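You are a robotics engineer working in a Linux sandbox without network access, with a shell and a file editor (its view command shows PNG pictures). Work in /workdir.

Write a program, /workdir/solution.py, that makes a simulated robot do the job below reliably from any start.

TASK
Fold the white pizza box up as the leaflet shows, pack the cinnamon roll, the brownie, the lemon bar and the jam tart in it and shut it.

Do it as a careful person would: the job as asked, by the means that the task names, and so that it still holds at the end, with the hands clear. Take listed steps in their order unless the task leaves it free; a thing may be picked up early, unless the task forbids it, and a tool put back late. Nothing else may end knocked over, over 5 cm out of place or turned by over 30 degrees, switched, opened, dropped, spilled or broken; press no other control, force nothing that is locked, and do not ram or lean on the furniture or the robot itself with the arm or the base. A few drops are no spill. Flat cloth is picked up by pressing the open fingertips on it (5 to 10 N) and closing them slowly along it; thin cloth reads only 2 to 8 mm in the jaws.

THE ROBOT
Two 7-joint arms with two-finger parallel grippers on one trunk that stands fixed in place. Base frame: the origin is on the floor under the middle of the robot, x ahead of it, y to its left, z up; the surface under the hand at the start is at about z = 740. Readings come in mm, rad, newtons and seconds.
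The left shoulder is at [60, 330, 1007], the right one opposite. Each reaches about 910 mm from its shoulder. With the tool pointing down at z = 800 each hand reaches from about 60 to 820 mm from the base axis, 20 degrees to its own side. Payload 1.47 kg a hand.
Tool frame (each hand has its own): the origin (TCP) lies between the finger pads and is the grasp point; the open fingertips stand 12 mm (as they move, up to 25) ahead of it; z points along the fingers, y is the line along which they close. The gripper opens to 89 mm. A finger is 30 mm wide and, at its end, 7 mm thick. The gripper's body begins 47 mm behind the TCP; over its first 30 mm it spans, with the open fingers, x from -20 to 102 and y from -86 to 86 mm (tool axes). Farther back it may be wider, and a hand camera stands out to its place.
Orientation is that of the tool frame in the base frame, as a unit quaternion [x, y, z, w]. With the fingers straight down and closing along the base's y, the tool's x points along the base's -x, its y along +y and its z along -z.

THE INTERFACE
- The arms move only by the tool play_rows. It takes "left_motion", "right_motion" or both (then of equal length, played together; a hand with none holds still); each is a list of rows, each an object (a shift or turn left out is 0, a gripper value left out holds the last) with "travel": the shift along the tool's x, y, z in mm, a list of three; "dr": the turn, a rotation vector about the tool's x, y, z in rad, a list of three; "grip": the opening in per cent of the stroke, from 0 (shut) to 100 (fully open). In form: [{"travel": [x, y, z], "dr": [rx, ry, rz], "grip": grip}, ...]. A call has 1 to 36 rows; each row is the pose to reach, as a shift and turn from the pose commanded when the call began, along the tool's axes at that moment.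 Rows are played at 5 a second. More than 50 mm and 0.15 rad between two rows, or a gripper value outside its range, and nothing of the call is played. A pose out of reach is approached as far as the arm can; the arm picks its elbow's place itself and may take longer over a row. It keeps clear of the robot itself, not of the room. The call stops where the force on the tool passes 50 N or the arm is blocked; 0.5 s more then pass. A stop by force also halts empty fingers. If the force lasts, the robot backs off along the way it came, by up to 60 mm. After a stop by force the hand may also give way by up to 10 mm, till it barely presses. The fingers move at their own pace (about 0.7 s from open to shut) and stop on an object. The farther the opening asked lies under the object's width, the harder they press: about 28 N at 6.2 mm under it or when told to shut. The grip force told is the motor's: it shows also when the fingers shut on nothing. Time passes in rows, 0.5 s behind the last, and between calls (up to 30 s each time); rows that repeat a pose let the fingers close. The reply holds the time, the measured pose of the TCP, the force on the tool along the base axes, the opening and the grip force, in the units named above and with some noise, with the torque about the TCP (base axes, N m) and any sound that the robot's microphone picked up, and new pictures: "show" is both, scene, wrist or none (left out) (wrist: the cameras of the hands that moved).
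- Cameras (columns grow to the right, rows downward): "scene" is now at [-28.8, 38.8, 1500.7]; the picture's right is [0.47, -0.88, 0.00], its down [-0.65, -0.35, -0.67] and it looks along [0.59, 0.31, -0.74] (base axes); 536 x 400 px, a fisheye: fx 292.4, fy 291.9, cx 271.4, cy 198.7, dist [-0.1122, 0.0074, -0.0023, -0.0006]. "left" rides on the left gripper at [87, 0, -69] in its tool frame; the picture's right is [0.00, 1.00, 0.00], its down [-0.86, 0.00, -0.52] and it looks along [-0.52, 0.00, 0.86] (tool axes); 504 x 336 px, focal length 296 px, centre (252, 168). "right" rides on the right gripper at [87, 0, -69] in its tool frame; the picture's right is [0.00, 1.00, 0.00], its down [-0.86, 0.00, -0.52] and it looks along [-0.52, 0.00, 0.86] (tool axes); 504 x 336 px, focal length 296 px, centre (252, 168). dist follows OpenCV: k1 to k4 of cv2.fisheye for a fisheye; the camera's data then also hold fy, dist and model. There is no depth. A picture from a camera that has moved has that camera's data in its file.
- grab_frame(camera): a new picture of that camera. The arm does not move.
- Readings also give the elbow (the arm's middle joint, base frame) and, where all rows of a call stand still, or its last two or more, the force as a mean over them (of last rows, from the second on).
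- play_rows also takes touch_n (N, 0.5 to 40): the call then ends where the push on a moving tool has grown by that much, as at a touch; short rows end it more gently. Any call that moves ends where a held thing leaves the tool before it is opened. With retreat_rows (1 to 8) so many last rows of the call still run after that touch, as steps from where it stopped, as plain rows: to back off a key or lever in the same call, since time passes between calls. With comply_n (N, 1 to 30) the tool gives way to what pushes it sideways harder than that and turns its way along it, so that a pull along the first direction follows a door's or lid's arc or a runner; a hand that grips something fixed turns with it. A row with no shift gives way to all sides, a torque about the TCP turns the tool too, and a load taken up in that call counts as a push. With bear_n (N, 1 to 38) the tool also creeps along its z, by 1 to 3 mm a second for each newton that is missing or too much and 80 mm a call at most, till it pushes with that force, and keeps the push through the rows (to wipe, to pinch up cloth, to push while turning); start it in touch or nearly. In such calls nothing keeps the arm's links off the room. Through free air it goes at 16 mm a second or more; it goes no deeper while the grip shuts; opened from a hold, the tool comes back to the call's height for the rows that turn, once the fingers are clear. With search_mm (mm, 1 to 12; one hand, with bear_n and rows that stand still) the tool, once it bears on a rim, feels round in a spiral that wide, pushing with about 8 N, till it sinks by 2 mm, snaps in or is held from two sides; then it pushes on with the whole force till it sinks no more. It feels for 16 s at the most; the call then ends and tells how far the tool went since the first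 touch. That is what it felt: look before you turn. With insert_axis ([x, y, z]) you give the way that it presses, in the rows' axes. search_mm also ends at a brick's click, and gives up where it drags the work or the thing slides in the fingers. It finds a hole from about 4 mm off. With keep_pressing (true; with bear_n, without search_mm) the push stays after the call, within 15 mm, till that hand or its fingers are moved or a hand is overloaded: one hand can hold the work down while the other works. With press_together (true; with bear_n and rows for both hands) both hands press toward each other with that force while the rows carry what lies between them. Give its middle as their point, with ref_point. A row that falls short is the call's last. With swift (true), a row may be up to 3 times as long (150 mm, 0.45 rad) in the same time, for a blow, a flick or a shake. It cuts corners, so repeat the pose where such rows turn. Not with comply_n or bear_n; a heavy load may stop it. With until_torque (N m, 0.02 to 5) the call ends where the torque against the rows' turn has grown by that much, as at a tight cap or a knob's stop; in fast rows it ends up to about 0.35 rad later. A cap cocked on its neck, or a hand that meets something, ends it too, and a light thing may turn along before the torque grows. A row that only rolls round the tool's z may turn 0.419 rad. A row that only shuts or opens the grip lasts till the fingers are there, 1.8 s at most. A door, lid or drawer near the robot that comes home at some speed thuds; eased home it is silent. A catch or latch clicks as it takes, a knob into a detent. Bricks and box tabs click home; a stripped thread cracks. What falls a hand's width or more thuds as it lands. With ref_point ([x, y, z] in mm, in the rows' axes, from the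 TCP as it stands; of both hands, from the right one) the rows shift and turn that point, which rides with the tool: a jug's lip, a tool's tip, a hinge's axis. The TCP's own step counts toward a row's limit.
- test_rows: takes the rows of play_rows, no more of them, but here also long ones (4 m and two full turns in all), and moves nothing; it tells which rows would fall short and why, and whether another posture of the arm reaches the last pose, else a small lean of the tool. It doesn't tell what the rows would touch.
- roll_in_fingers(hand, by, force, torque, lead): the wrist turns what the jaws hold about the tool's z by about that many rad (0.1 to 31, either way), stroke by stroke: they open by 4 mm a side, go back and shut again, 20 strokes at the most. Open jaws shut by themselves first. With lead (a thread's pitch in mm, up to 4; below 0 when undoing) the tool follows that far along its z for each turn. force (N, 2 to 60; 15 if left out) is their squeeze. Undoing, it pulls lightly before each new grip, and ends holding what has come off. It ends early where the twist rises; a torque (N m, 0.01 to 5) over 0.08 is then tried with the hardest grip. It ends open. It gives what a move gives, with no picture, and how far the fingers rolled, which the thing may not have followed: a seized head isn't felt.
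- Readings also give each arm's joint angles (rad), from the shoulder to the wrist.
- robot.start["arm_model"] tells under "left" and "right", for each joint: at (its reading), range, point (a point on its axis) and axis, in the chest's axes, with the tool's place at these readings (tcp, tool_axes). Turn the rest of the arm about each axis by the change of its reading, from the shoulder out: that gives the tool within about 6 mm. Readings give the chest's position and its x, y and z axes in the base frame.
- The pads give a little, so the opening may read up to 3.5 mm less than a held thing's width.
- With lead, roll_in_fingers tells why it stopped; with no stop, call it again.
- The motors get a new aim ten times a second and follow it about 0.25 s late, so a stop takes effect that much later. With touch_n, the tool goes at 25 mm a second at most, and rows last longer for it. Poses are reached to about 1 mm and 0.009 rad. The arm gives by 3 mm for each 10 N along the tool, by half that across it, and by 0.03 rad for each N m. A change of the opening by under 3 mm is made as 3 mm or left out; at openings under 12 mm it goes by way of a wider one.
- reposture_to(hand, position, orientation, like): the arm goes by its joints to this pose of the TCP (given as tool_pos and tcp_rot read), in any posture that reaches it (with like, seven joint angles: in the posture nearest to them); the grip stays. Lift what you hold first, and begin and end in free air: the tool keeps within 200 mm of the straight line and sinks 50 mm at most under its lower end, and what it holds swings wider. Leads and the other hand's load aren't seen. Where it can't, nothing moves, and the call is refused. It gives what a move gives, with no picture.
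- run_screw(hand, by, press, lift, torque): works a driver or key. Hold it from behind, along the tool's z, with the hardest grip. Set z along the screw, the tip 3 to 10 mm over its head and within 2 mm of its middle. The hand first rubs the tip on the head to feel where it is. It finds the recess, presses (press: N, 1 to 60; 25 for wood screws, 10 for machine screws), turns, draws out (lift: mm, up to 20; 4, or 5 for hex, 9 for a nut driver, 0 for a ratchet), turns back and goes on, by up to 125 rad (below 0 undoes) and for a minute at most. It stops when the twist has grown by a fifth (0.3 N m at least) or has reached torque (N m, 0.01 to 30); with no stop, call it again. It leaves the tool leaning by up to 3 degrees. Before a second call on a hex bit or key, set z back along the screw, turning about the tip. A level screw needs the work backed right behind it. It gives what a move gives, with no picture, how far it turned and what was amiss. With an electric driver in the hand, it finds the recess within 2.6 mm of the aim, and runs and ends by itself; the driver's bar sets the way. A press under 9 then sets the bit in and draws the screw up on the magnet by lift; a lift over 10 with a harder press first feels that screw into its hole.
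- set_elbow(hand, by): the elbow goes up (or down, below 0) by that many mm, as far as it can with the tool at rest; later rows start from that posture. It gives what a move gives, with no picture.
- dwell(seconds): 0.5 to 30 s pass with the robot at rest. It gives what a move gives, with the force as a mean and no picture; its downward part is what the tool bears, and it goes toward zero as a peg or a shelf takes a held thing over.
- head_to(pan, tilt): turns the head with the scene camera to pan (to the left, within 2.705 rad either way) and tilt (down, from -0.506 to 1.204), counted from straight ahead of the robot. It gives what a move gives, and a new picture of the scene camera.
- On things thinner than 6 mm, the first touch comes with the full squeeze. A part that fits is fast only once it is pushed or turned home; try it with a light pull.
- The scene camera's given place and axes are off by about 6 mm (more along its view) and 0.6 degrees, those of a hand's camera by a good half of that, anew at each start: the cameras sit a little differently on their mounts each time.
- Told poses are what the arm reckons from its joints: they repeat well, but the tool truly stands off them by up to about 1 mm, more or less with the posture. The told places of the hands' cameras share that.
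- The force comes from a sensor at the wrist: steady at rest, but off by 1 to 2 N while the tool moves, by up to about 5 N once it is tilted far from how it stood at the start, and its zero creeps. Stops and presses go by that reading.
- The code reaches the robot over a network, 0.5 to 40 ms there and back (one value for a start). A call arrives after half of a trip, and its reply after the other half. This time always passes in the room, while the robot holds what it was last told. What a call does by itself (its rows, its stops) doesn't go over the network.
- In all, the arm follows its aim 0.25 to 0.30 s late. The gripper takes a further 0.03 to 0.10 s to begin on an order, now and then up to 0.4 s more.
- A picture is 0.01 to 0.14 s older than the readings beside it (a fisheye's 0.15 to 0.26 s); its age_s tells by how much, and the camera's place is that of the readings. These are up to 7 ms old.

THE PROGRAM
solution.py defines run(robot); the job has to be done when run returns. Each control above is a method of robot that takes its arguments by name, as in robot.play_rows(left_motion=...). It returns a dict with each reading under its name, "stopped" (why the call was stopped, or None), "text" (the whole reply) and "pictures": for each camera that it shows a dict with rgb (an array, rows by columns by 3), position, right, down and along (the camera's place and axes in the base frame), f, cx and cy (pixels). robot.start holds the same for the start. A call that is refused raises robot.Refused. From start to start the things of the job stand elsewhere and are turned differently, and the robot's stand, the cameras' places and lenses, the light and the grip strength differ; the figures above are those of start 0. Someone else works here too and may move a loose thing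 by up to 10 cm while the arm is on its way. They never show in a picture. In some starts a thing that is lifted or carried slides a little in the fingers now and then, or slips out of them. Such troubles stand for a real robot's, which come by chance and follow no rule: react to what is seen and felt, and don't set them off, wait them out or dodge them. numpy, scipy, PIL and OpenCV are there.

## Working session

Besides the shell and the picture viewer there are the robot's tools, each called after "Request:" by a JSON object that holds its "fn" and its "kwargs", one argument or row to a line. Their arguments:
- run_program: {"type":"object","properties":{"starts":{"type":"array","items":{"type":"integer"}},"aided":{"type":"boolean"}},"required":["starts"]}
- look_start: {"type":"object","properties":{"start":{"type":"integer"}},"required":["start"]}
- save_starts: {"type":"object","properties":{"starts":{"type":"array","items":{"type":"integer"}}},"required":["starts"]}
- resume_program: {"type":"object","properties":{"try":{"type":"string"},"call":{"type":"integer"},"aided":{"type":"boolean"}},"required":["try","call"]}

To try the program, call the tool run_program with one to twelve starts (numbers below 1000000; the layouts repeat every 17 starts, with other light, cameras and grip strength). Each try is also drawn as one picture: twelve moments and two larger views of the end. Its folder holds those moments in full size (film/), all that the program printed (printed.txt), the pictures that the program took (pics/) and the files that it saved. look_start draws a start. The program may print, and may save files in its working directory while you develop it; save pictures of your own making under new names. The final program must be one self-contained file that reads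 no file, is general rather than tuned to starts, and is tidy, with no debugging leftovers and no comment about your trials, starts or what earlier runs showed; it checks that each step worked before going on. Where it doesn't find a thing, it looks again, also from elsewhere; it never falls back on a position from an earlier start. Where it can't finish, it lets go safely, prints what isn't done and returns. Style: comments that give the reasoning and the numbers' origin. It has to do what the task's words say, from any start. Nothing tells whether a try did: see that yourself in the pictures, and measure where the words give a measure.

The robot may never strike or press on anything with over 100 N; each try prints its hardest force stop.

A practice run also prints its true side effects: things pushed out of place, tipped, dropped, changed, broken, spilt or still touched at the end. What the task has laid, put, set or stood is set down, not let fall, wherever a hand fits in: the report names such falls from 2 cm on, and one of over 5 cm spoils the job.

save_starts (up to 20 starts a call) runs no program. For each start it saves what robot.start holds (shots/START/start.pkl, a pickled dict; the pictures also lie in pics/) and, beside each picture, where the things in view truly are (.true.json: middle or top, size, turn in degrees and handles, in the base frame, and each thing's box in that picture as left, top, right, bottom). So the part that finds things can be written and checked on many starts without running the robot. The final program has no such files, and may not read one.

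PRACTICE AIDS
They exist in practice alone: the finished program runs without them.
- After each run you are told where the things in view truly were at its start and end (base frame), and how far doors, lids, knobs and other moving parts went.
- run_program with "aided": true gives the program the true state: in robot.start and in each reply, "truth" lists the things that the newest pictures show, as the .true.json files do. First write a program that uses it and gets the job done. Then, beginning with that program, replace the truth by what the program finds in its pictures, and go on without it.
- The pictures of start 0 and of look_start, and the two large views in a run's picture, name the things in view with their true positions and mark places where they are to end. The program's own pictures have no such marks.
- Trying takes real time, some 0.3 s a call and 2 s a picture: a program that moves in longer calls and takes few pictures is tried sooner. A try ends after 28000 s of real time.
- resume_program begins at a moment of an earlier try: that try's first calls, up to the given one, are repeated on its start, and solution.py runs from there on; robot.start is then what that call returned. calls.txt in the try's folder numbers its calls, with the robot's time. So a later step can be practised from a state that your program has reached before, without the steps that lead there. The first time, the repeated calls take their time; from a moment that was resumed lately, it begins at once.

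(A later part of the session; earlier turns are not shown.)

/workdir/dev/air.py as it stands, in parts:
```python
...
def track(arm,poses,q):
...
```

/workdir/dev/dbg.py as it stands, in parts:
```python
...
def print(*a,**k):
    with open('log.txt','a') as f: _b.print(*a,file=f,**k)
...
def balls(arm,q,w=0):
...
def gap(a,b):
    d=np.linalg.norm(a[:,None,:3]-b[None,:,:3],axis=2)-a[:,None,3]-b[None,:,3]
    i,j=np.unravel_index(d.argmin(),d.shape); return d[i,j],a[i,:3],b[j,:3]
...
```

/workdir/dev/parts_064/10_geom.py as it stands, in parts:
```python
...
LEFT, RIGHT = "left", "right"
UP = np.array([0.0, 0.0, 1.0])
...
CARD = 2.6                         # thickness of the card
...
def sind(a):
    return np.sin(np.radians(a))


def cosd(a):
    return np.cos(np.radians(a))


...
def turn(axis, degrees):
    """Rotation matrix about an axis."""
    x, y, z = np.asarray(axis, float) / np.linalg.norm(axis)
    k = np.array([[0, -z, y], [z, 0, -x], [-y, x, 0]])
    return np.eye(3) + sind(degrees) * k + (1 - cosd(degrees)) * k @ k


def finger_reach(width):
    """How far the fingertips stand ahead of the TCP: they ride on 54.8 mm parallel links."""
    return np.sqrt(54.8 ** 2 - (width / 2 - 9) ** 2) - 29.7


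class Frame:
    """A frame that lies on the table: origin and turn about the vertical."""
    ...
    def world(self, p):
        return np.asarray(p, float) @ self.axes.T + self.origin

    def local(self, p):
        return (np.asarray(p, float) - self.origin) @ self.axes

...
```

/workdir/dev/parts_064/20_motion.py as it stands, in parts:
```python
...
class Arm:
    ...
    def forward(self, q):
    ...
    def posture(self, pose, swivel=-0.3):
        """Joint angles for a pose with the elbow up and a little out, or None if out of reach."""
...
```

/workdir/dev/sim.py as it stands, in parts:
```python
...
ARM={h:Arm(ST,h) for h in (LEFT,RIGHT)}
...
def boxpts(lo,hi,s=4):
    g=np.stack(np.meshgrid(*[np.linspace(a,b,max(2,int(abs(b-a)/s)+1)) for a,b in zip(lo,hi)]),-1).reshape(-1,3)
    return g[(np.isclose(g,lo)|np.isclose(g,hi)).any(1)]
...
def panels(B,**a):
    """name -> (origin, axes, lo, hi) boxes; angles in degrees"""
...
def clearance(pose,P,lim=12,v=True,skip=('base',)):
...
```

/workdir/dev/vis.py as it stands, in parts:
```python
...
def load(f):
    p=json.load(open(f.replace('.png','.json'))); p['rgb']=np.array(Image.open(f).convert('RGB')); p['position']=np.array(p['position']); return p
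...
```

```bash
cd /workdir && cat > dev/air2.py <<'EOF'
exec(open('/workdir/dev/air.py').read().split("if __name__")[0])
def lid_point(wall, lid, s, n):
    return (86.6 + 46.7 * cosd(wall) + s * cosd(wall + lid) - n * sind(wall + lid),
            1.3 + 46.7 * sind(wall) + s * sind(wall + lid) + n * cosd(wall + lid))
def astride(B,name,wall=38,lid=0,slant=22,camsign=1,s0=120):
    U,S,N=(B.axes@turn((1,0,0),wall+lid)).T
    su={"near wing":-1,"far wing":1,"flap":0}[name]
    out=su*U if su else S
    origin=B.world((76.5*su,*lid_point(wall,lid,s0 if su else 163.7,0)))
    cam=(-out if su else U)*camsign
    base=turn(N,-slant*su)@np.array([cam,np.cross(-S,cam),-S]).T
    def pose(a,x,width,back=0):
        R=turn(np.cross(out,N),a); axes=R@base
        return origin+R@(x*out)+back*(S if su else R@S)-axes[:,2]*finger_reach(width),axes,width
    return pose
def dense(P,n=5):
    out=[P[0]]
    for a,b in zip(P,P[1:]):
        r=Rotation.from_matrix(a[1].T@b[1]).as_rotvec()
        for t in np.arange(1,n+1)/n: out.append((a[0]+(b[0]-a[0])*t,a[1]@Rotation.from_rotvec(r*t).as_matrix(),a[2]+(b[2]-a[2])*t))
    return out
def wingpath(at,far=130):
    def jaws(a,short=0,back=0,r=28):
        h=(180-a)/2
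        return at(-h,14+short-r*cosd(h)+CARD/2*sind(h),2*r*sind(h)+CARD*cosd(h),back)
    return [at(0,28,40,far),at(0,28,40),at(60,28,0),at(115,28,0),at(75,28,0),at(75,28,22,50),at(30,45,36,60),at(-15,45,50,60),jaws(70,22,60),jaws(70,22),jaws(70),jaws(158),jaws(80),jaws(80,18),jaws(80,22,60),at(-15,45,50,far)]
if __name__=='__main__':
  for bx,by in ((385,185),(405,137),(432,150),(432,205),(450,140),(480,140),(495,140)):
    B=Frame(bx,by,740,0); print('box',bx,by)
    for name,cs in (('near wing',1),('far wing',1),('far wing',-1)):
      for sw in (-.3,.3,-.9):
        P=wingpath(astride(B,name,camsign=cs),110)
        q=ARM[LEFT].posture(P[0],sw)
        if q is None: print(name,cs,sw,'none'); continue
        D=dense(P); Q=track(ARM[LEFT],D,q)
        err=max(np.linalg.norm(ARM[LEFT].forward(x)[0]-p[0]) for x,p in zip(Q,D))
        print(name,cs,sw,'min',Q.min(0),'max',Q.max(0),'err %.1f'%err)
EOF
python3 dev/air2.py
```

```text
box 385 185
near wing 1 -0.3 min [-1.  -0.5 -0.4  2.3  0.5  1.2 -2.4] max [-0.8  0.3  0.4  2.9  0.8  1.7  1.1] err 0.3
near wing 1 0.3 min [-1.7 -0.6  0.2  2.3  0.6  1.4 -2.3] max [-1.4  0.3  1.1  2.8  0.8  1.6  0.9] err 0.3
near wing 1 -0.9 min [-0.6 -0.6 -1.2  2.2  0.4  1.1 -2.5] max [-0.1  0.4 -0.   2.9  0.9  1.9  1.2] err 0.3
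far wing 1 -0.3 min [-0.5 -0.1 -0.4  1.   0.4  1.   0.3] max [-0.2  1.  -0.2  2.4  0.9  2.2  3. ] err 0.3
far wing 1 0.3 min [-1.  -0.1  0.2  1.   0.2  1.   0.3] max [-0.7  0.9  0.6  2.4  0.7  2.1  3.2] err 0.3
far wing 1 -0.9 min [-0.3 -0.1 -1.1  0.9  0.6  0.9  0.4] max [ 0.6  1.1 -0.9  2.4  1.2  2.4  2.9] err 0.4
far wing -1 -0.3 min [-0.5 -0.1 -0.4  1.   0.4  1.  -2.8] max [-0.2  1.  -0.2  2.4  0.9  2.2 -0.1] err 0.3
far wing -1 0.3 min [-1.  -0.1  0.2  1.   0.2  1.  -2.9] max [-0.7  0.9  0.6  2.4  0.7  2.1  0.1] err 0.3
far wing -1 -0.9 min [-0.3 -0.1 -1.1  0.9  0.6  0.9 -2.7] max [ 0.6  1.1 -0.9  2.4  1.2  2.4 -0.3] err 0.4
box 405 137
near wing 1 -0.3 min [-0.9 -0.6 -0.5  2.4  0.5  1.2 -2.4] max [-0.6  0.2  0.5  2.9  0.9  1.7  1.2] err 0.3
near wing 1 0.3 min [-1.6 -0.8  0.1  2.4  0.7  1.3 -2.3] max [-1.2  0.2  1.1  2.9  1.   1.6  1. ] err 0.3
near wing 1 -0.9 min [-0.4 -0.7 -1.8  2.4  0.4  1.  -2.5] max [0.6 0.4 0.  3.  1.  1.9 1.3] err 0.3
far wing 1 -0.3 min [-0.4 -0.1 -0.4  1.1  0.5  0.9  0.4] max [-0.1  0.9 -0.2  2.4  0.9  2.1  3.1] err 0.3
far wing 1 0.3 min [-0.9 -0.1  0.2  1.1  0.3  1.   0.4] max [-0.7  0.9  0.6  2.4  0.8  2.   3.3] err 0.3
far wing 1 -0.9 min [-0.1 -0.1 -1.1  1.   0.6  0.9  0.5] max [ 0.8  1.1 -0.9  2.4  1.2  2.4  2.9] err 0.3
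far wing -1 -0.3 min [-0.4 -0.1 -0.4  1.1  0.5  0.9 -2.7] max [-0.1  0.9 -0.2  2.4  0.9  2.1 -0.1] err 0.3
far wing -1 0.3 min [-0.9 -0.1  0.2  1.1  0.3  1.  -2.8] max [-0.7  0.9  0.6  2.4  0.8  2.   0.1] err 0.3
far wing -1 -0.9 min [-0.1 -0.1 -1.1  1.   0.6  0.9 -2.7] max [ 0.8  1.1 -0.9  2.4  1.2  2.4 -0.2] err 0.3
box 432 150
near wing 1 -0.3 min [-0.8 -0.5 -0.4  2.3  0.5  1.1 -2.4] max [-0.5  0.3  0.4  2.9  1.   1.7  1.2] err 0.3
near wing 1 0.3 min [-1.5 -0.6  0.2  2.3  0.6  1.3 -2.3] max [-1.2  0.3  1.1  2.8  1.   1.6  1.1] err 0.3
near wing 1 -0.9 min [-0.4 -0.6 -1.8  2.3  0.4  0.9 -2.5] max [ 0.6  0.5 -0.1  2.9  1.1  1.9  1.3] err 0.3
far wing 1 -0.3 min [-0.5  0.  -0.4  0.8  0.5  1.   0.4] max [-0.1  1.1 -0.2  2.3  1.   2.2  3.1] err 0.3
far wing 1 0.3 min [-1.   0.   0.2  0.8  0.3  0.9  0.4] max [-0.6  1.1  0.6  2.3  0.7  2.1  3.3] err 0.3
far wing 1 -0.9 min [-0.3  0.1 -1.1  0.7  0.8  1.   0.4] max [ 0.8  1.2 -0.8  2.3  1.3  2.4  3. ] err 0.3
far wing -1 -0.3 min [-0.5  0.  -0.4  0.8  0.5  1.  -2.7] max [-0.1  1.1 -0.2  2.3  1.   2.2 -0. ] err 0.3
far wing -1 0.3 min [-1.   0.   0.2  0.8  0.3  0.9 -2.7] max [-0.6  1.1  0.6  2.3  0.7  2.1  0.2] err 0.3
far wing -1 -0.9 min [-0.3  0.1 -1.1  0.7  0.8  1.  -2.8] max [ 0.8  1.2 -0.8  2.3  1.3  2.4 -0.1] err 0.3
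box 432 205
near wing 1 -0.3 min [-0.9 -0.3 -0.4  2.1  0.4  1.1 -2.4] max [-0.7  0.4  0.2  2.7  0.9  1.8  1.2] err 0.3
near wing 1 0.3 min [-1.5 -0.4  0.3  2.1  0.4  1.2 -2.2] max [-1.3  0.4  0.9  2.7  0.9  1.6  1.2] err 0.3
near wing 1 -0.9 min [-0.4 -0.4 -1.   2.1  0.4  1.  -2.5] max [-0.1  0.5 -0.2  2.7  1.   1.9  1.2] err 0.3
far wing 1 -0.3 min [-0.8  0.1 -0.4  0.5  0.   1.   0.3] max [-0.1  1.3  0.8  2.2  1.   2.4  3.2] err 15.9
far wing 1 0.3 min [-1.1  0.1  0.2  0.5  0.   1.   0.4] max [-0.7  1.3  0.8  2.2  0.6  2.3  3.3] err 16.3
far wing 1 -0.9 min [-0.8  0.4 -1.3  0.4  0.   1.3  0.1] max [0.8 1.4 0.8 2.2 1.4 2.5 3.1] err 14.9
far wing -1 -0.3 min [-0.8  0.1 -0.4  0.5  0.   1.  -2.8] max [-0.1  1.3  0.8  2.2  1.   2.4  0. ] err 15.9
far wing -1 0.3 min [-1.1  0.1  0.2  0.5  0.   1.  -2.8] max [-0.7  1.3  0.8  2.2  0.6  2.3  0.2] err 16.4
far wing -1 -0.9 min [-0.8  0.4 -1.4  0.4  0.   1.3 -3. ] max [ 0.8  1.4  0.8  2.2  1.4  2.5 -0.1] err 14.9
box 450 140
near wing 1 -0.3 min [-0.7 -0.5 -0.5  2.3  0.5  1.  -2.4] max [-0.5  0.3  0.3  2.8  1.   1.7  1.3] err 0.3
near wing 1 0.3 min [-1.5 -0.5  0.2  2.3  0.6  1.2 -2.3] max [-1.1  0.3  1.1  2.8  1.1  1.6  1.2] err 0.3
near wing 1 -0.9 min [-0.3 -0.6 -1.7  2.3  0.5  0.9 -2.5] max [ 0.6  0.5 -0.1  2.9  1.1  1.9  1.3] err 0.3
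far wing 1 -0.3 min [-0.5  0.1 -0.4  0.6  0.5  0.9  0.4] max [-0.1  1.2 -0.2  2.3  1.   2.3  3.2] err 0.3
far wing 1 0.3 min [-0.9  0.1  0.2  0.6  0.3  0.9  0.5] max [-0.6  1.2  0.7  2.3  0.7  2.2  3.3] err 0.3
far wing 1 -0.9 min [-0.4  0.2 -1.2  0.5  0.9  1.1  0.3] max [ 0.9  1.3 -0.8  2.3  1.3  2.4  3.1] err 0.3
far wing -1 -0.3 min [-0.5  0.1 -0.4  0.6  0.5  0.9 -2.7] max [-0.1  1.2 -0.2  2.3  1.   2.3  0. ] err 0.3
far wing -1 0.3 min [-0.9  0.1  0.2  0.6  0.3  0.9 -2.7] max [-0.6  1.2  0.7  2.3  0.7  2.2  0.2] err 0.3
far wing -1 -0.9 min [-0.4  0.2 -1.2  0.5  0.9  1.1 -2.8] max [ 0.9  1.3 -0.8  2.3  1.3  2.4 -0.1] err 0.3
box 480 140
near wing 1 -0.3 min [-0.6 -0.4 -0.4  2.2  0.5  1.  -2.3] max [-0.4  0.4  0.2  2.8  1.1  1.7  1.3] err 0.3
near wing 1 0.3 min [-1.3 -0.4  0.2  2.3  0.5  1.1 -2.2] max [-1.1  0.4  0.9  2.7  1.1  1.5  1.3] err 0.3
near wing 1 -0.9 min [-0.1 -0.5 -1.4  2.2  0.5  0.9 -2.4] max [ 0.4  0.5 -0.2  2.8  1.2  1.9  1.3] err 0.3
far wing 1 -0.3 none
far wing 1 0.3 none
far wing 1 -0.9 none
far wing -1 -0.3 none
far wing -1 0.3 none
far wing -1 -0.9 none
box 495 140
near wing 1 -0.3 min [-0.6 -0.3 -0.4  2.2  0.5  1.  -2.3] max [-0.4  0.4  0.2  2.7  1.1  1.7  1.4] err 0.3
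near wing 1 0.3 min [-1.2 -0.4  0.2  2.2  0.4  1.1 -2.2] max [-1.   0.4  0.9  2.7  1.1  1.5  1.4] err 0.3
near wing 1 -0.9 min [-0.1 -0.4 -1.3  2.2  0.5  0.9 -2.4] max [ 0.4  0.5 -0.3  2.7  1.2  1.9  1.3] err 0.3
far wing 1 -0.3 none
far wing 1 0.3 none
far wing 1 -0.9 none
far wing -1 -0.3 none
far wing -1 0.3 none
far wing -1 -0.9 none
```

```bash
cd /workdir && python3 - <<'EOF'
import pickle,zlib,base64,glob,numpy as np,sys
for d in sorted(glob.glob('runs/064_start*')+glob.glob('runs/060_start*')):
    f=sorted(glob.glob(d+'/state_*.txt'))[0]
    s=pickle.loads(zlib.decompress(base64.b64decode(open(f).read())))
    head=s['head']; ii,jj=np.nonzero(head==0)
    x=ii*5; y=jj*5-700
    print(d,'edge',s['edge'],'tall x',(x.min(),x.max()) if len(x) else None,'y',(y.min(),y.max()) if len(x) else None)
EOF
python3 -c "
import json,glob
for s in range(17):
    f=glob.glob(f'/workdir/shots/{s}/pics/*scene*.true.json')
    if not f: continue
    t=json.load(open(f[0])); t=t['things'] if isinstance(t,dict) else t
    print(s,[(x['name'],x.get('centre') or x.get('top'),x.get('size'),x.get('yaw')) for x in t if 'leaf' in x['name'] or 'instr' in x['name']])
"
```

```text
runs/060_start1 edge 187.0 tall x (np.int64(605), np.int64(985)) y (np.int64(-690), np.int64(985))
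runs/060_start10 edge 187.0 tall x (np.int64(605), np.int64(985)) y (np.int64(-690), np.int64(985))
runs/060_start11 edge 232.0 tall x (np.int64(655), np.int64(985)) y (np.int64(-690), np.int64(985))
runs/060_start12 edge 237.0 tall x (np.int64(240), np.int64(985)) y (np.int64(-690), np.int64(985))
runs/060_start13 edge 232.0 tall x (np.int64(525), np.int64(985)) y (np.int64(-690), np.int64(985))
runs/060_start14 edge 237.0 tall x (np.int64(700), np.int64(985)) y (np.int64(-690), np.int64(985))
runs/060_start15 edge 282.0 tall x (np.int64(745), np.int64(985)) y (np.int64(155), np.int64(710))
runs/060_start4 edge 287.0 tall x (np.int64(650), np.int64(985)) y (np.int64(-15), np.int64(515))
runs/060_start6 edge 332.0 tall x (np.int64(335), np.int64(985)) y (np.int64(-40), np.int64(985))
runs/060_start7 edge 327.0 tall x (np.int64(330), np.int64(985)) y (np.int64(-45), np.int64(985))
runs/060_start8 edge 232.0 tall x (np.int64(530), np.int64(985)) y (np.int64(-690), np.int64(985))
runs/060_start9 edge 237.0 tall x (np.int64(650), np.int64(985)) y (np.int64(-690), np.int64(985))
runs/064_start0 edge 187.0 tall x (np.int64(600), np.int64(985)) y (np.int64(-690), np.int64(985))
runs/064_start1 edge 187.0 tall x (np.int64(605), np.int64(985)) y (np.int64(-690), np.int64(985))
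runs/064_start16 edge 327.0 tall x (np.int64(755), np.int64(985)) y (np.int64(40), np.int64(550))
runs/064_start19 edge 187.0 tall x (np.int64(230), np.int64(985)) y (np.int64(-690), np.int64(985))
runs/064_start2 edge 187.0 tall x (np.int64(265), np.int64(985)) y (np.int64(-690), np.int64(985))
runs/064_start3 edge 237.0 tall x (np.int64(530), np.int64(985)) y (np.int64(-690), np.int64(985))
runs/064_start5 edge 187.0 tall x (np.int64(590), np.int64(985)) y (np.int64(-690), np.int64(985))
runs/064_start8 edge 232.0 tall x (np.int64(520), np.int64(985)) y (np.int64(-690), np.int64(985))
0 [('leaflet', [748.0, 79.0, 873.0], [420.0, 193.0, 265.0], -87.0)]
1 [('leaflet', [727.0, 359.0, 873.0], [420.0, 193.0, 265.0], -98.0)]
2 []
3 []
4 []
5 []
6 []
7 []
8 []
9 []
10 []
11 []
12 []
13 []
14 []
15 []
16 []
```

```bash
cd /workdir && cat > dev/air3.py <<'EOF'
exec(open('/workdir/dev/air2.py').read().split("if __name__")[0])
_gp=grip_points
def grip_points(pose):
    o=_gp(pose); p,R,w=pose
    o['body']=p+np.vstack([boxpts((-20,-53,-77),(30,53,-47),4),boxpts((-30,-53,-140),(30,53,-77),6),boxpts((-55,-15,-125),(-30,15,-80),6)])@R.T
    return o
def clear(pose,B,su,wa):
    P=panels(B,bw=38,ls=90,rs=90,fw=90,wt=90,iw=90,**{('r' if su>0 else 'l')+'lw':wa})
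    # flap as a trapezoid
    o,R,lo,hi=P['lf']; res=[]
    for gn,pts in grip_points(pose).items():
        q=(pts-o)@R
        du=np.maximum(np.abs(q[:,0])-(72.2-11.2*np.clip((q[:,1]-297)/39.2,0,1)),0); dv=np.maximum(np.maximum(297-q[:,1],q[:,1]-336.2),0); dz=np.maximum(np.abs(q[:,2]-1.3)-1.3,0)
        res.append((np.sqrt(du**2+dv**2+dz**2).min(),gn))
    d=min(res); z=min(p[:,2].min() for p in grip_points(pose).values())-740; u=max(B.local(p)[:,0].max() for p in grip_points(pose).values())
    o,R,lo,hi=P['l']; dl=min((np.linalg.norm(np.maximum(np.maximum(lo-(pts-o)@R,(pts-o)@R-hi),0),axis=1).min(),gn) for gn,pts in grip_points(pose).items())
    return f'{d[0]:.0f}{d[1][0]}/{dl[0]:.0f}',z,u
def J(at,a,short=0,back=0,r=28):
    h=(180-a)/2
    return at(-h,14+short-r*cosd(h)+CARD/2*sind(h),2*r*sind(h)+CARD*cosd(h),back)
B=Frame(432,150,740,0)
for name,cs,sl,s0 in (('near wing',1,22,120),('near wing',1,22,126),('far wing',-1,22,120),('far wing',-1,14,120),('far wing',-1,14,126),('far wing',-1,10,128),('far wing',-1,17,126)):
    at=astride(B,name,slant=sl,camsign=cs,s0=s0); su=1 if name[0]=='f' else -1
    R=[clear(at(a,28,0),B,su,a) for a in (0,60,90,100,108,115)]+[clear(J(at,a),B,su,a) for a in (60,70,90,120,140,158)]
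    print(name,cs,sl,s0,' '.join(r[0] for r in R),'zmin %.0f umax %.0f'%(min(r[1] for r in R),max(r[2] for r in R)))
for sl,s0 in ((22,120),(17,126),(14,126),(10,128)):
  for bx,by in ((432,205),(450,140),(450,190),(480,140),(500,160)):
    B=Frame(bx,by,740,0); at=astride(B,'far wing',slant=sl,camsign=-1,s0=s0)
    up=lambda p,d:(p[0]+d*UP,*p[1:])
    P=[up(at(0,28,40,50),90),at(0,28,40,50),at(0,28,40),at(60,28,0),at(108,28,0),at(75,28,0),at(75,28,22,50),at(30,45,36,50),at(-15,45,50,50),J(at,70,22,50),J(at,70,22),J(at,70),J(at,158),J(at,80),J(at,80,18),J(at,80,22,50),at(-15,45,50,50),up(at(-15,45,50,50),90)]
    q=ARM[LEFT].posture(P[0])
    if q is None: print(sl,bx,by,'none'); continue
    D=dense(P); Q=track(ARM[LEFT],D,q)
    err=max(np.linalg.norm(ARM[LEFT].forward(x)[0]-p[0]) for x,p in zip(Q,D))
    print(sl,bx,by,'min',Q.min(0),'max',Q.max(0),'err %.1f'%err)
EOF
python3 dev/air3.py
```

```text
Traceback (most recent call last):
  File "/workdir/dev/air3.py", line 1, in <module>
    exec(open('/workdir/dev/air2.py').read().split("if __name__")[0])
    ~~~~^^^^^^^^^^^^^^^^^^^^^^^^^^^^^^^^^^^^^^^^^^^^^^^^^^^^^^^^^^^^^
  File "<string>", line 1
    exec(open('/workdir/dev/air.py').read().split("
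                                                  ^
SyntaxError: unterminated string literal (detected at line 1)
```

```bash
cd /workdir && sed -i '1s/.*/exec(open("\/workdir\/dev\/air2.py").read().rsplit("if __name__",1)[0])/' dev/air3.py && python3 dev/air3.py
```

```text
near wing 1 22 120 19c/14 18c/13 19c/13 16b/12 8b/10 1b/8 5b/0 4b/0 3b/0 1b/0 1b/0 0b/0 zmin 77 umax 21
near wing 1 22 126 25c/14 24c/13 24f/13 16b/12 8b/10 1b/8 6b/0 5b/0 4b/0 3b/0 2b/0 1b/0 zmin 81 umax 21
far wing -1 22 120 31f/14 28f/13 26f/13 23k/12 17b/10 9b/8 13f/0 12f/0 11f/0 8f/0 5f/0 3f/0 zmin 28 umax 248
far wing -1 14 120 27f/13 24f/12 22f/12 15b/11 7b/9 0b/7 4b/0 3b/0 2b/0 0b/0 0b/0 0b/0 zmin 43 umax 236
far wing -1 14 126 25f/13 22f/12 20f/12 15b/11 7b/9 0b/7 5b/0 4b/0 2b/0 1b/0 0b/0 0b/0 zmin 47 umax 236
far wing -1 10 128 23f/13 20f/12 17f/12 10b/10 2b/8 0b/6 1b/0 0b/0 0b/0 0b/0 0b/0 0b/0 zmin 56 umax 229
far wing -1 17 126 27f/13 24f/12 22f/12 19b/11 11b/9 3b/7 8f/0 8b/0 6b/0 4b/0 3f/0 2f/0 zmin 41 umax 241
22 432 205 min [-0.5  0.1 -0.4  0.5  0.5  1.1 -2.7] max [-0.2  1.1 -0.2  2.2  0.9  2.4  0. ] err 0.3
22 450 140 min [-0.4  0.1 -0.4  0.9  0.5  1.  -2.6] max [-0.1  1.  -0.2  2.2  1.   2.2  0. ] err 0.3
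22 450 190 min [-0.7  0.2 -0.4  0.4  0.   1.1 -2.6] max [-0.1  1.3  0.9  2.2  1.   2.3  0.1] err 3.0
22 480 140 min [-0.7  0.2 -0.4  0.4  0.   1.  -2.6] max [0.  1.3 1.  2.1 1.1 2.3 0.1] err 3.4
22 500 160 none
17 432 205 min [-0.5  0.2 -0.4  0.8  0.5  1.2 -2.7] max [-0.3  1.  -0.2  2.1  0.9  2.2 -0. ] err 0.3
17 450 140 min [-0.3  0.1 -0.4  1.   0.6  1.1 -2.6] max [-0.1  0.9 -0.2  2.2  1.   2.1  0. ] err 0.3
17 450 190 min [-0.5  0.2 -0.4  0.7  0.6  1.2 -2.7] max [-0.2  1.1 -0.2  2.1  1.   2.3  0. ] err 0.3
17 480 140 min [-0.4  0.2 -0.4  0.7  0.6  1.1 -2.6] max [-0.1  1.1 -0.2  2.1  1.   2.2  0.1] err 0.2
17 500 160 min [-0.9  0.3 -0.4  0.4  0.   1.2 -2.6] max [-0.   1.4  1.   1.9  1.   2.3  0.5] err 11.9
14 432 205 min [-0.5  0.2 -0.4  1.   0.6  1.2 -2.7] max [-0.3  0.9 -0.1  2.1  0.9  2.2 -0. ] err 0.3
14 450 140 min [-0.3  0.2 -0.4  1.1  0.6  1.1 -2.7] max [-0.2  0.9 -0.1  2.1  1.   2.1  0. ] err 0.3
14 450 190 min [-0.4  0.2 -0.4  0.9  0.6  1.2 -2.7] max [-0.3  1.  -0.1  2.   0.9  2.2  0. ] err 0.3
14 480 140 min [-0.4  0.3 -0.4  0.9  0.7  1.2 -2.6] max [-0.1  1.  -0.1  2.   1.   2.1  0.1] err 0.3
14 500 160 min [-0.6  0.3 -0.4  0.4  0.5  1.2 -2.6] max [-0.1  1.2  0.4  1.9  1.   2.2  0.1] err 0.5
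10 432 205 min [-0.4  0.3 -0.4  1.1  0.6  1.3 -2.8] max [-0.3  0.9 -0.1  2.   0.9  2.1 -0. ] err 0.3
10 450 140 min [-0.3  0.2 -0.4  1.3  0.7  1.2 -2.7] max [-0.2  0.8 -0.1  2.1  1.   2.   0. ] err 0.2
10 450 190 min [-0.4  0.3 -0.4  1.1  0.7  1.3 -2.7] max [-0.3  0.9 -0.1  2.   0.9  2.1  0. ] err 0.3
10 480 140 min [-0.3  0.3 -0.4  1.1  0.7  1.2 -2.7] max [-0.2  0.9 -0.1  2.   1.   2.   0.1] err 0.3
10 500 160 min [-0.4  0.4 -0.4  0.8  0.7  1.3 -2.7] max [-0.2  1.  -0.1  1.9  1.   2.1  0.1] err 0.3
```

```bash
cd /workdir && cat > dev/air4.py <<'EOF'
exec(open("/workdir/dev/air2.py").read().rsplit("if __name__",1)[0])
for bx,by in ((389,185),(407,137),(432,185),(447,140)):
    B=Frame(bx,by,740,0); at=astride(B,'flap')
    up=lambda p,d:(p[0]+d*UP,*p[1:])
    P=[up(at(0,10,40,45),70),at(0,10,40,45),at(0,10,40),at(50,10,0),at(105,10,0)]
    q=ARM[LEFT].posture(P[0]); D=dense(P); Q=track(ARM[LEFT],D,q)
    print(bx,by,Q.min(0),Q.max(0))
    for spot,lean,spin in (((0,-10),(0,-22),180),((0,10),(0,-22),180),((0,0),(0,-15),180),((0,-10),(0,-10),180),((0,-25),(0,-22),90),((0,-30),(0,-15),90),((0,-25),(0,-22),270),((0,-40),(0,-20),270),((0,-40),(0,-10),270)):
        pr=B.pose((*spot,3),spin,0,lean); qr=ARM[RIGHT].posture(pr,-.7)
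        if qr is None: print(spot,lean,spin,'none'); continue
        g=gap(balls(ARM[LEFT],Q[-1],3),balls(ARM[RIGHT],qr,0))
        c=clearance(pr,panels(B,bw=38,ls=90,rs=90,fw=90,wt=90,iw=90),20,False)
        print('  ',spot,lean,spin,'gap %.0f'%g[0],[(round(d),a,b) for d,a,b in c[:2]])
EOF
python3 dev/air4.py
```

```text
389 185 [-0.6 -0.4 -0.3  1.9 -0.9  0.8 -1.1] [-0.3  0.2  0.8  2.7  0.6  1.8  0.8]
   (0, -10) (0, -22) 180 gap 44 [(0, 'body', 'wt'), (0, 'k+', 'iw')]
   (0, 10) (0, -22) 180 gap 33 [(12, 'body', 'iw'), (13, 'body', 'wt')]
   (0, 0) (0, -15) 180 gap 9 [(13, 'body', 'iw'), (13, 'body', 'wt')]
   (0, -10) (0, -10) 180 gap -6 [(10, 'k+', 'iw'), (11, 'k+', 'wt')]
   (0, -25) (0, -22) 90 gap 53 [(8, 'body', 'wt'), (10, 'body', 'iw')]
   (0, -30) (0, -15) 90 gap 38 [(15, 'body', 'wt'), (16, 'body', 'iw')]
   (0, -25) (0, -22) 270 gap 53 [(8, 'body', 'wt'), (10, 'body', 'iw')]
   (0, -40) (0, -20) 270 gap 60 [(6, 'k+', 'iw'), (6, 'k-', 'iw')]
   (0, -40) (0, -10) 270 gap 23 [(15, 'k+', 'iw'), (15, 'k-', 'iw')]
407 137 [-0.5 -0.3 -0.3  2.  -0.9  0.9 -1. ] [-0.2  0.2  0.7  2.6  0.7  1.7  0.9]
   (0, -10) (0, -22) 180 gap 34 [(0, 'body', 'wt'), (0, 'k+', 'iw')]
   (0, 10) (0, -22) 180 gap 23 [(12, 'body', 'iw'), (13, 'body', 'wt')]
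   (0, 0) (0, -15) 180 gap 9 [(13, 'body', 'iw'), (13, 'body', 'wt')]
   (0, -10) (0, -10) 180 gap -6 [(10, 'k+', 'iw'), (11, 'k+', 'wt')]
   (0, -25) (0, -22) 90 gap 43 [(8, 'body', 'wt'), (10, 'body', 'iw')]
   (0, -30) (0, -15) 90 gap 38 [(15, 'body', 'wt'), (16, 'body', 'iw')]
   (0, -25) (0, -22) 270 gap 43 [(8, 'body', 'wt'), (10, 'body', 'iw')]
   (0, -40) (0, -20) 270 gap 50 [(6, 'k+', 'iw'), (6, 'k-', 'iw')]
   (0, -40) (0, -10) 270 gap 23 [(15, 'k+', 'iw'), (15, 'k-', 'iw')]
432 185 [-0.5 -0.2 -0.3  1.8 -1.   0.9 -1. ] [-0.2  0.3  0.4  2.5  0.7  1.8  0.9]
   (0, -10) (0, -22) 180 gap 43 [(0, 'body', 'wt'), (0, 'k+', 'iw')]
   (0, 10) (0, -22) 180 gap 32 [(12, 'body', 'iw'), (13, 'body', 'wt')]
   (0, 0) (0, -15) 180 gap 9 [(13, 'body', 'iw'), (13, 'body', 'wt')]
   (0, -10) (0, -10) 180 gap -6 [(10, 'k+', 'iw'), (11, 'k+', 'wt')]
   (0, -25) (0, -22) 90 gap 52 [(8, 'body', 'wt'), (10, 'body', 'iw')]
   (0, -30) (0, -15) 90 gap 38 [(15, 'body', 'wt'), (16, 'body', 'iw')]
   (0, -25) (0, -22) 270 gap 52 [(8, 'body', 'wt'), (10, 'body', 'iw')]
   (0, -40) (0, -20) 270 gap 58 [(6, 'k+', 'iw'), (6, 'k-', 'iw')]
   (0, -40) (0, -10) 270 gap 23 [(15, 'k+', 'iw'), (15, 'k-', 'iw')]
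447 140 [-0.4 -0.2 -0.3  1.9 -0.9  0.9 -1. ] [-0.   0.3  0.4  2.4  0.7  1.7  0.9]
   (0, -10) (0, -22) 180 gap 35 [(0, 'body', 'wt'), (0, 'k+', 'iw')]
   (0, 10) (0, -22) 180 gap 24 [(12, 'body', 'iw'), (13, 'body', 'wt')]
   (0, 0) (0, -15) 180 gap 9 [(13, 'body', 'iw'), (13, 'body', 'wt')]
   (0, -10) (0, -10) 180 gap -6 [(10, 'k+', 'iw'), (11, 'k+', 'wt')]
   (0, -25) (0, -22) 90 gap 43 [(8, 'body', 'wt'), (10, 'body', 'iw')]
   (0, -30) (0, -15) 90 gap 37 [(15, 'body', 'wt'), (16, 'body', 'iw')]
   (0, -25) (0, -22) 270 gap 44 [(8, 'body', 'wt'), (10, 'body', 'iw')]
   (0, -40) (0, -20) 270 gap 50 [(6, 'k+', 'iw'), (6, 'k-', 'iw')]
   (0, -40) (0, -10) 270 gap 23 [(15, 'k+', 'iw'), (15, 'k-', 'iw')]
```

```bash
cd /workdir && sed -i 's/for spot,lean,spin in .*:$/for spot,lean,spin in (((0,20),(0,-26),180),((0,25),(0,-28),180),((0,30),(0,-30),180),((-10,20),(-8,-24),180),((0,-15),(0,-25),90),((0,-15),(0,-25),270)):/' dev/air4.py && python3 dev/air4.py
```

```text
389 185 [-0.6 -0.4 -0.3  1.9 -0.9  0.8 -1.1] [-0.3  0.2  0.8  2.7  0.6  1.8  0.8]
   (0, 20) (0, -26) 180 gap 32 [(16, 'body', 'iw'), (16, 'cam', 'rs')]
   (0, 25) (0, -28) 180 gap 32 [(14, 'cam', 'rs'), (17, 'body', 'iw')]
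   (0, 30) (0, -30) 180 gap 31 [(12, 'cam', 'rs'), (18, 'body', 'iw')]
   (-10, 20) (-8, -24) 180 gap 42 [(18, 'body', 'iw'), (18, 'body', 'wt')]
   (0, -15) (0, -25) 90 gap 50 [(9, 'body', 'iw'), (9, 'body', 'wt')]
   (0, -15) (0, -25) 270 gap 50 [(9, 'body', 'iw'), (9, 'body', 'wt')]
407 137 [-0.5 -0.3 -0.3  2.  -0.9  0.9 -1. ] [-0.2  0.2  0.7  2.6  0.7  1.7  0.9]
   (0, 20) (0, -26) 180 gap 22 [(16, 'body', 'iw'), (16, 'cam', 'rs')]
   (0, 25) (0, -28) 180 gap 21 [(14, 'cam', 'rs'), (17, 'body', 'iw')]
   (0, 30) (0, -30) 180 gap 21 [(12, 'cam', 'rs'), (18, 'body', 'iw')]
   (-10, 20) (-8, -24) 180 gap 36 [(18, 'body', 'iw'), (18, 'body', 'wt')]
   (0, -15) (0, -25) 90 gap 41 [(9, 'body', 'iw'), (9, 'body', 'wt')]
   (0, -15) (0, -25) 270 gap 41 [(9, 'body', 'iw'), (9, 'body', 'wt')]
432 185 [-0.5 -0.2 -0.3  1.8 -1.   0.9 -1. ] [-0.2  0.3  0.4  2.5  0.7  1.8  0.9]
   (0, 20) (0, -26) 180 gap 32 [(16, 'body', 'iw'), (16, 'cam', 'rs')]
   (0, 25) (0, -28) 180 gap 32 [(14, 'cam', 'rs'), (17, 'body', 'iw')]
   (0, 30) (0, -30) 180 gap 32 [(12, 'cam', 'rs'), (18, 'body', 'iw')]
   (-10, 20) (-8, -24) 180 gap 44 [(18, 'body', 'iw'), (18, 'body', 'wt')]
   (0, -15) (0, -25) 90 gap 51 [(9, 'body', 'iw'), (9, 'body', 'wt')]
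   (0, -15) (0, -25) 270 gap 51 [(9, 'body', 'iw'), (9, 'body', 'wt')]
447 140 [-0.4 -0.2 -0.3  1.9 -0.9  0.9 -1. ] [-0.   0.3  0.4  2.4  0.7  1.7  0.9]
   (0, 20) (0, -26) 180 gap 23 [(16, 'body', 'iw'), (16, 'cam', 'rs')]
   (0, 25) (0, -28) 180 gap 23 [(14, 'cam', 'rs'), (17, 'body', 'iw')]
   (0, 30) (0, -30) 180 gap 23 [(12, 'cam', 'rs'), (18, 'body', 'iw')]
   (-10, 20) (-8, -24) 180 gap 36 [(18, 'body', 'iw'), (18, 'body', 'wt')]
   (0, -15) (0, -25) 90 gap 42 [(9, 'body', 'iw'), (9, 'body', 'wt')]
   (0, -15) (0, -25) 270 gap 42 [(9, 'body', 'iw'), (9, 'body', 'wt')]
```

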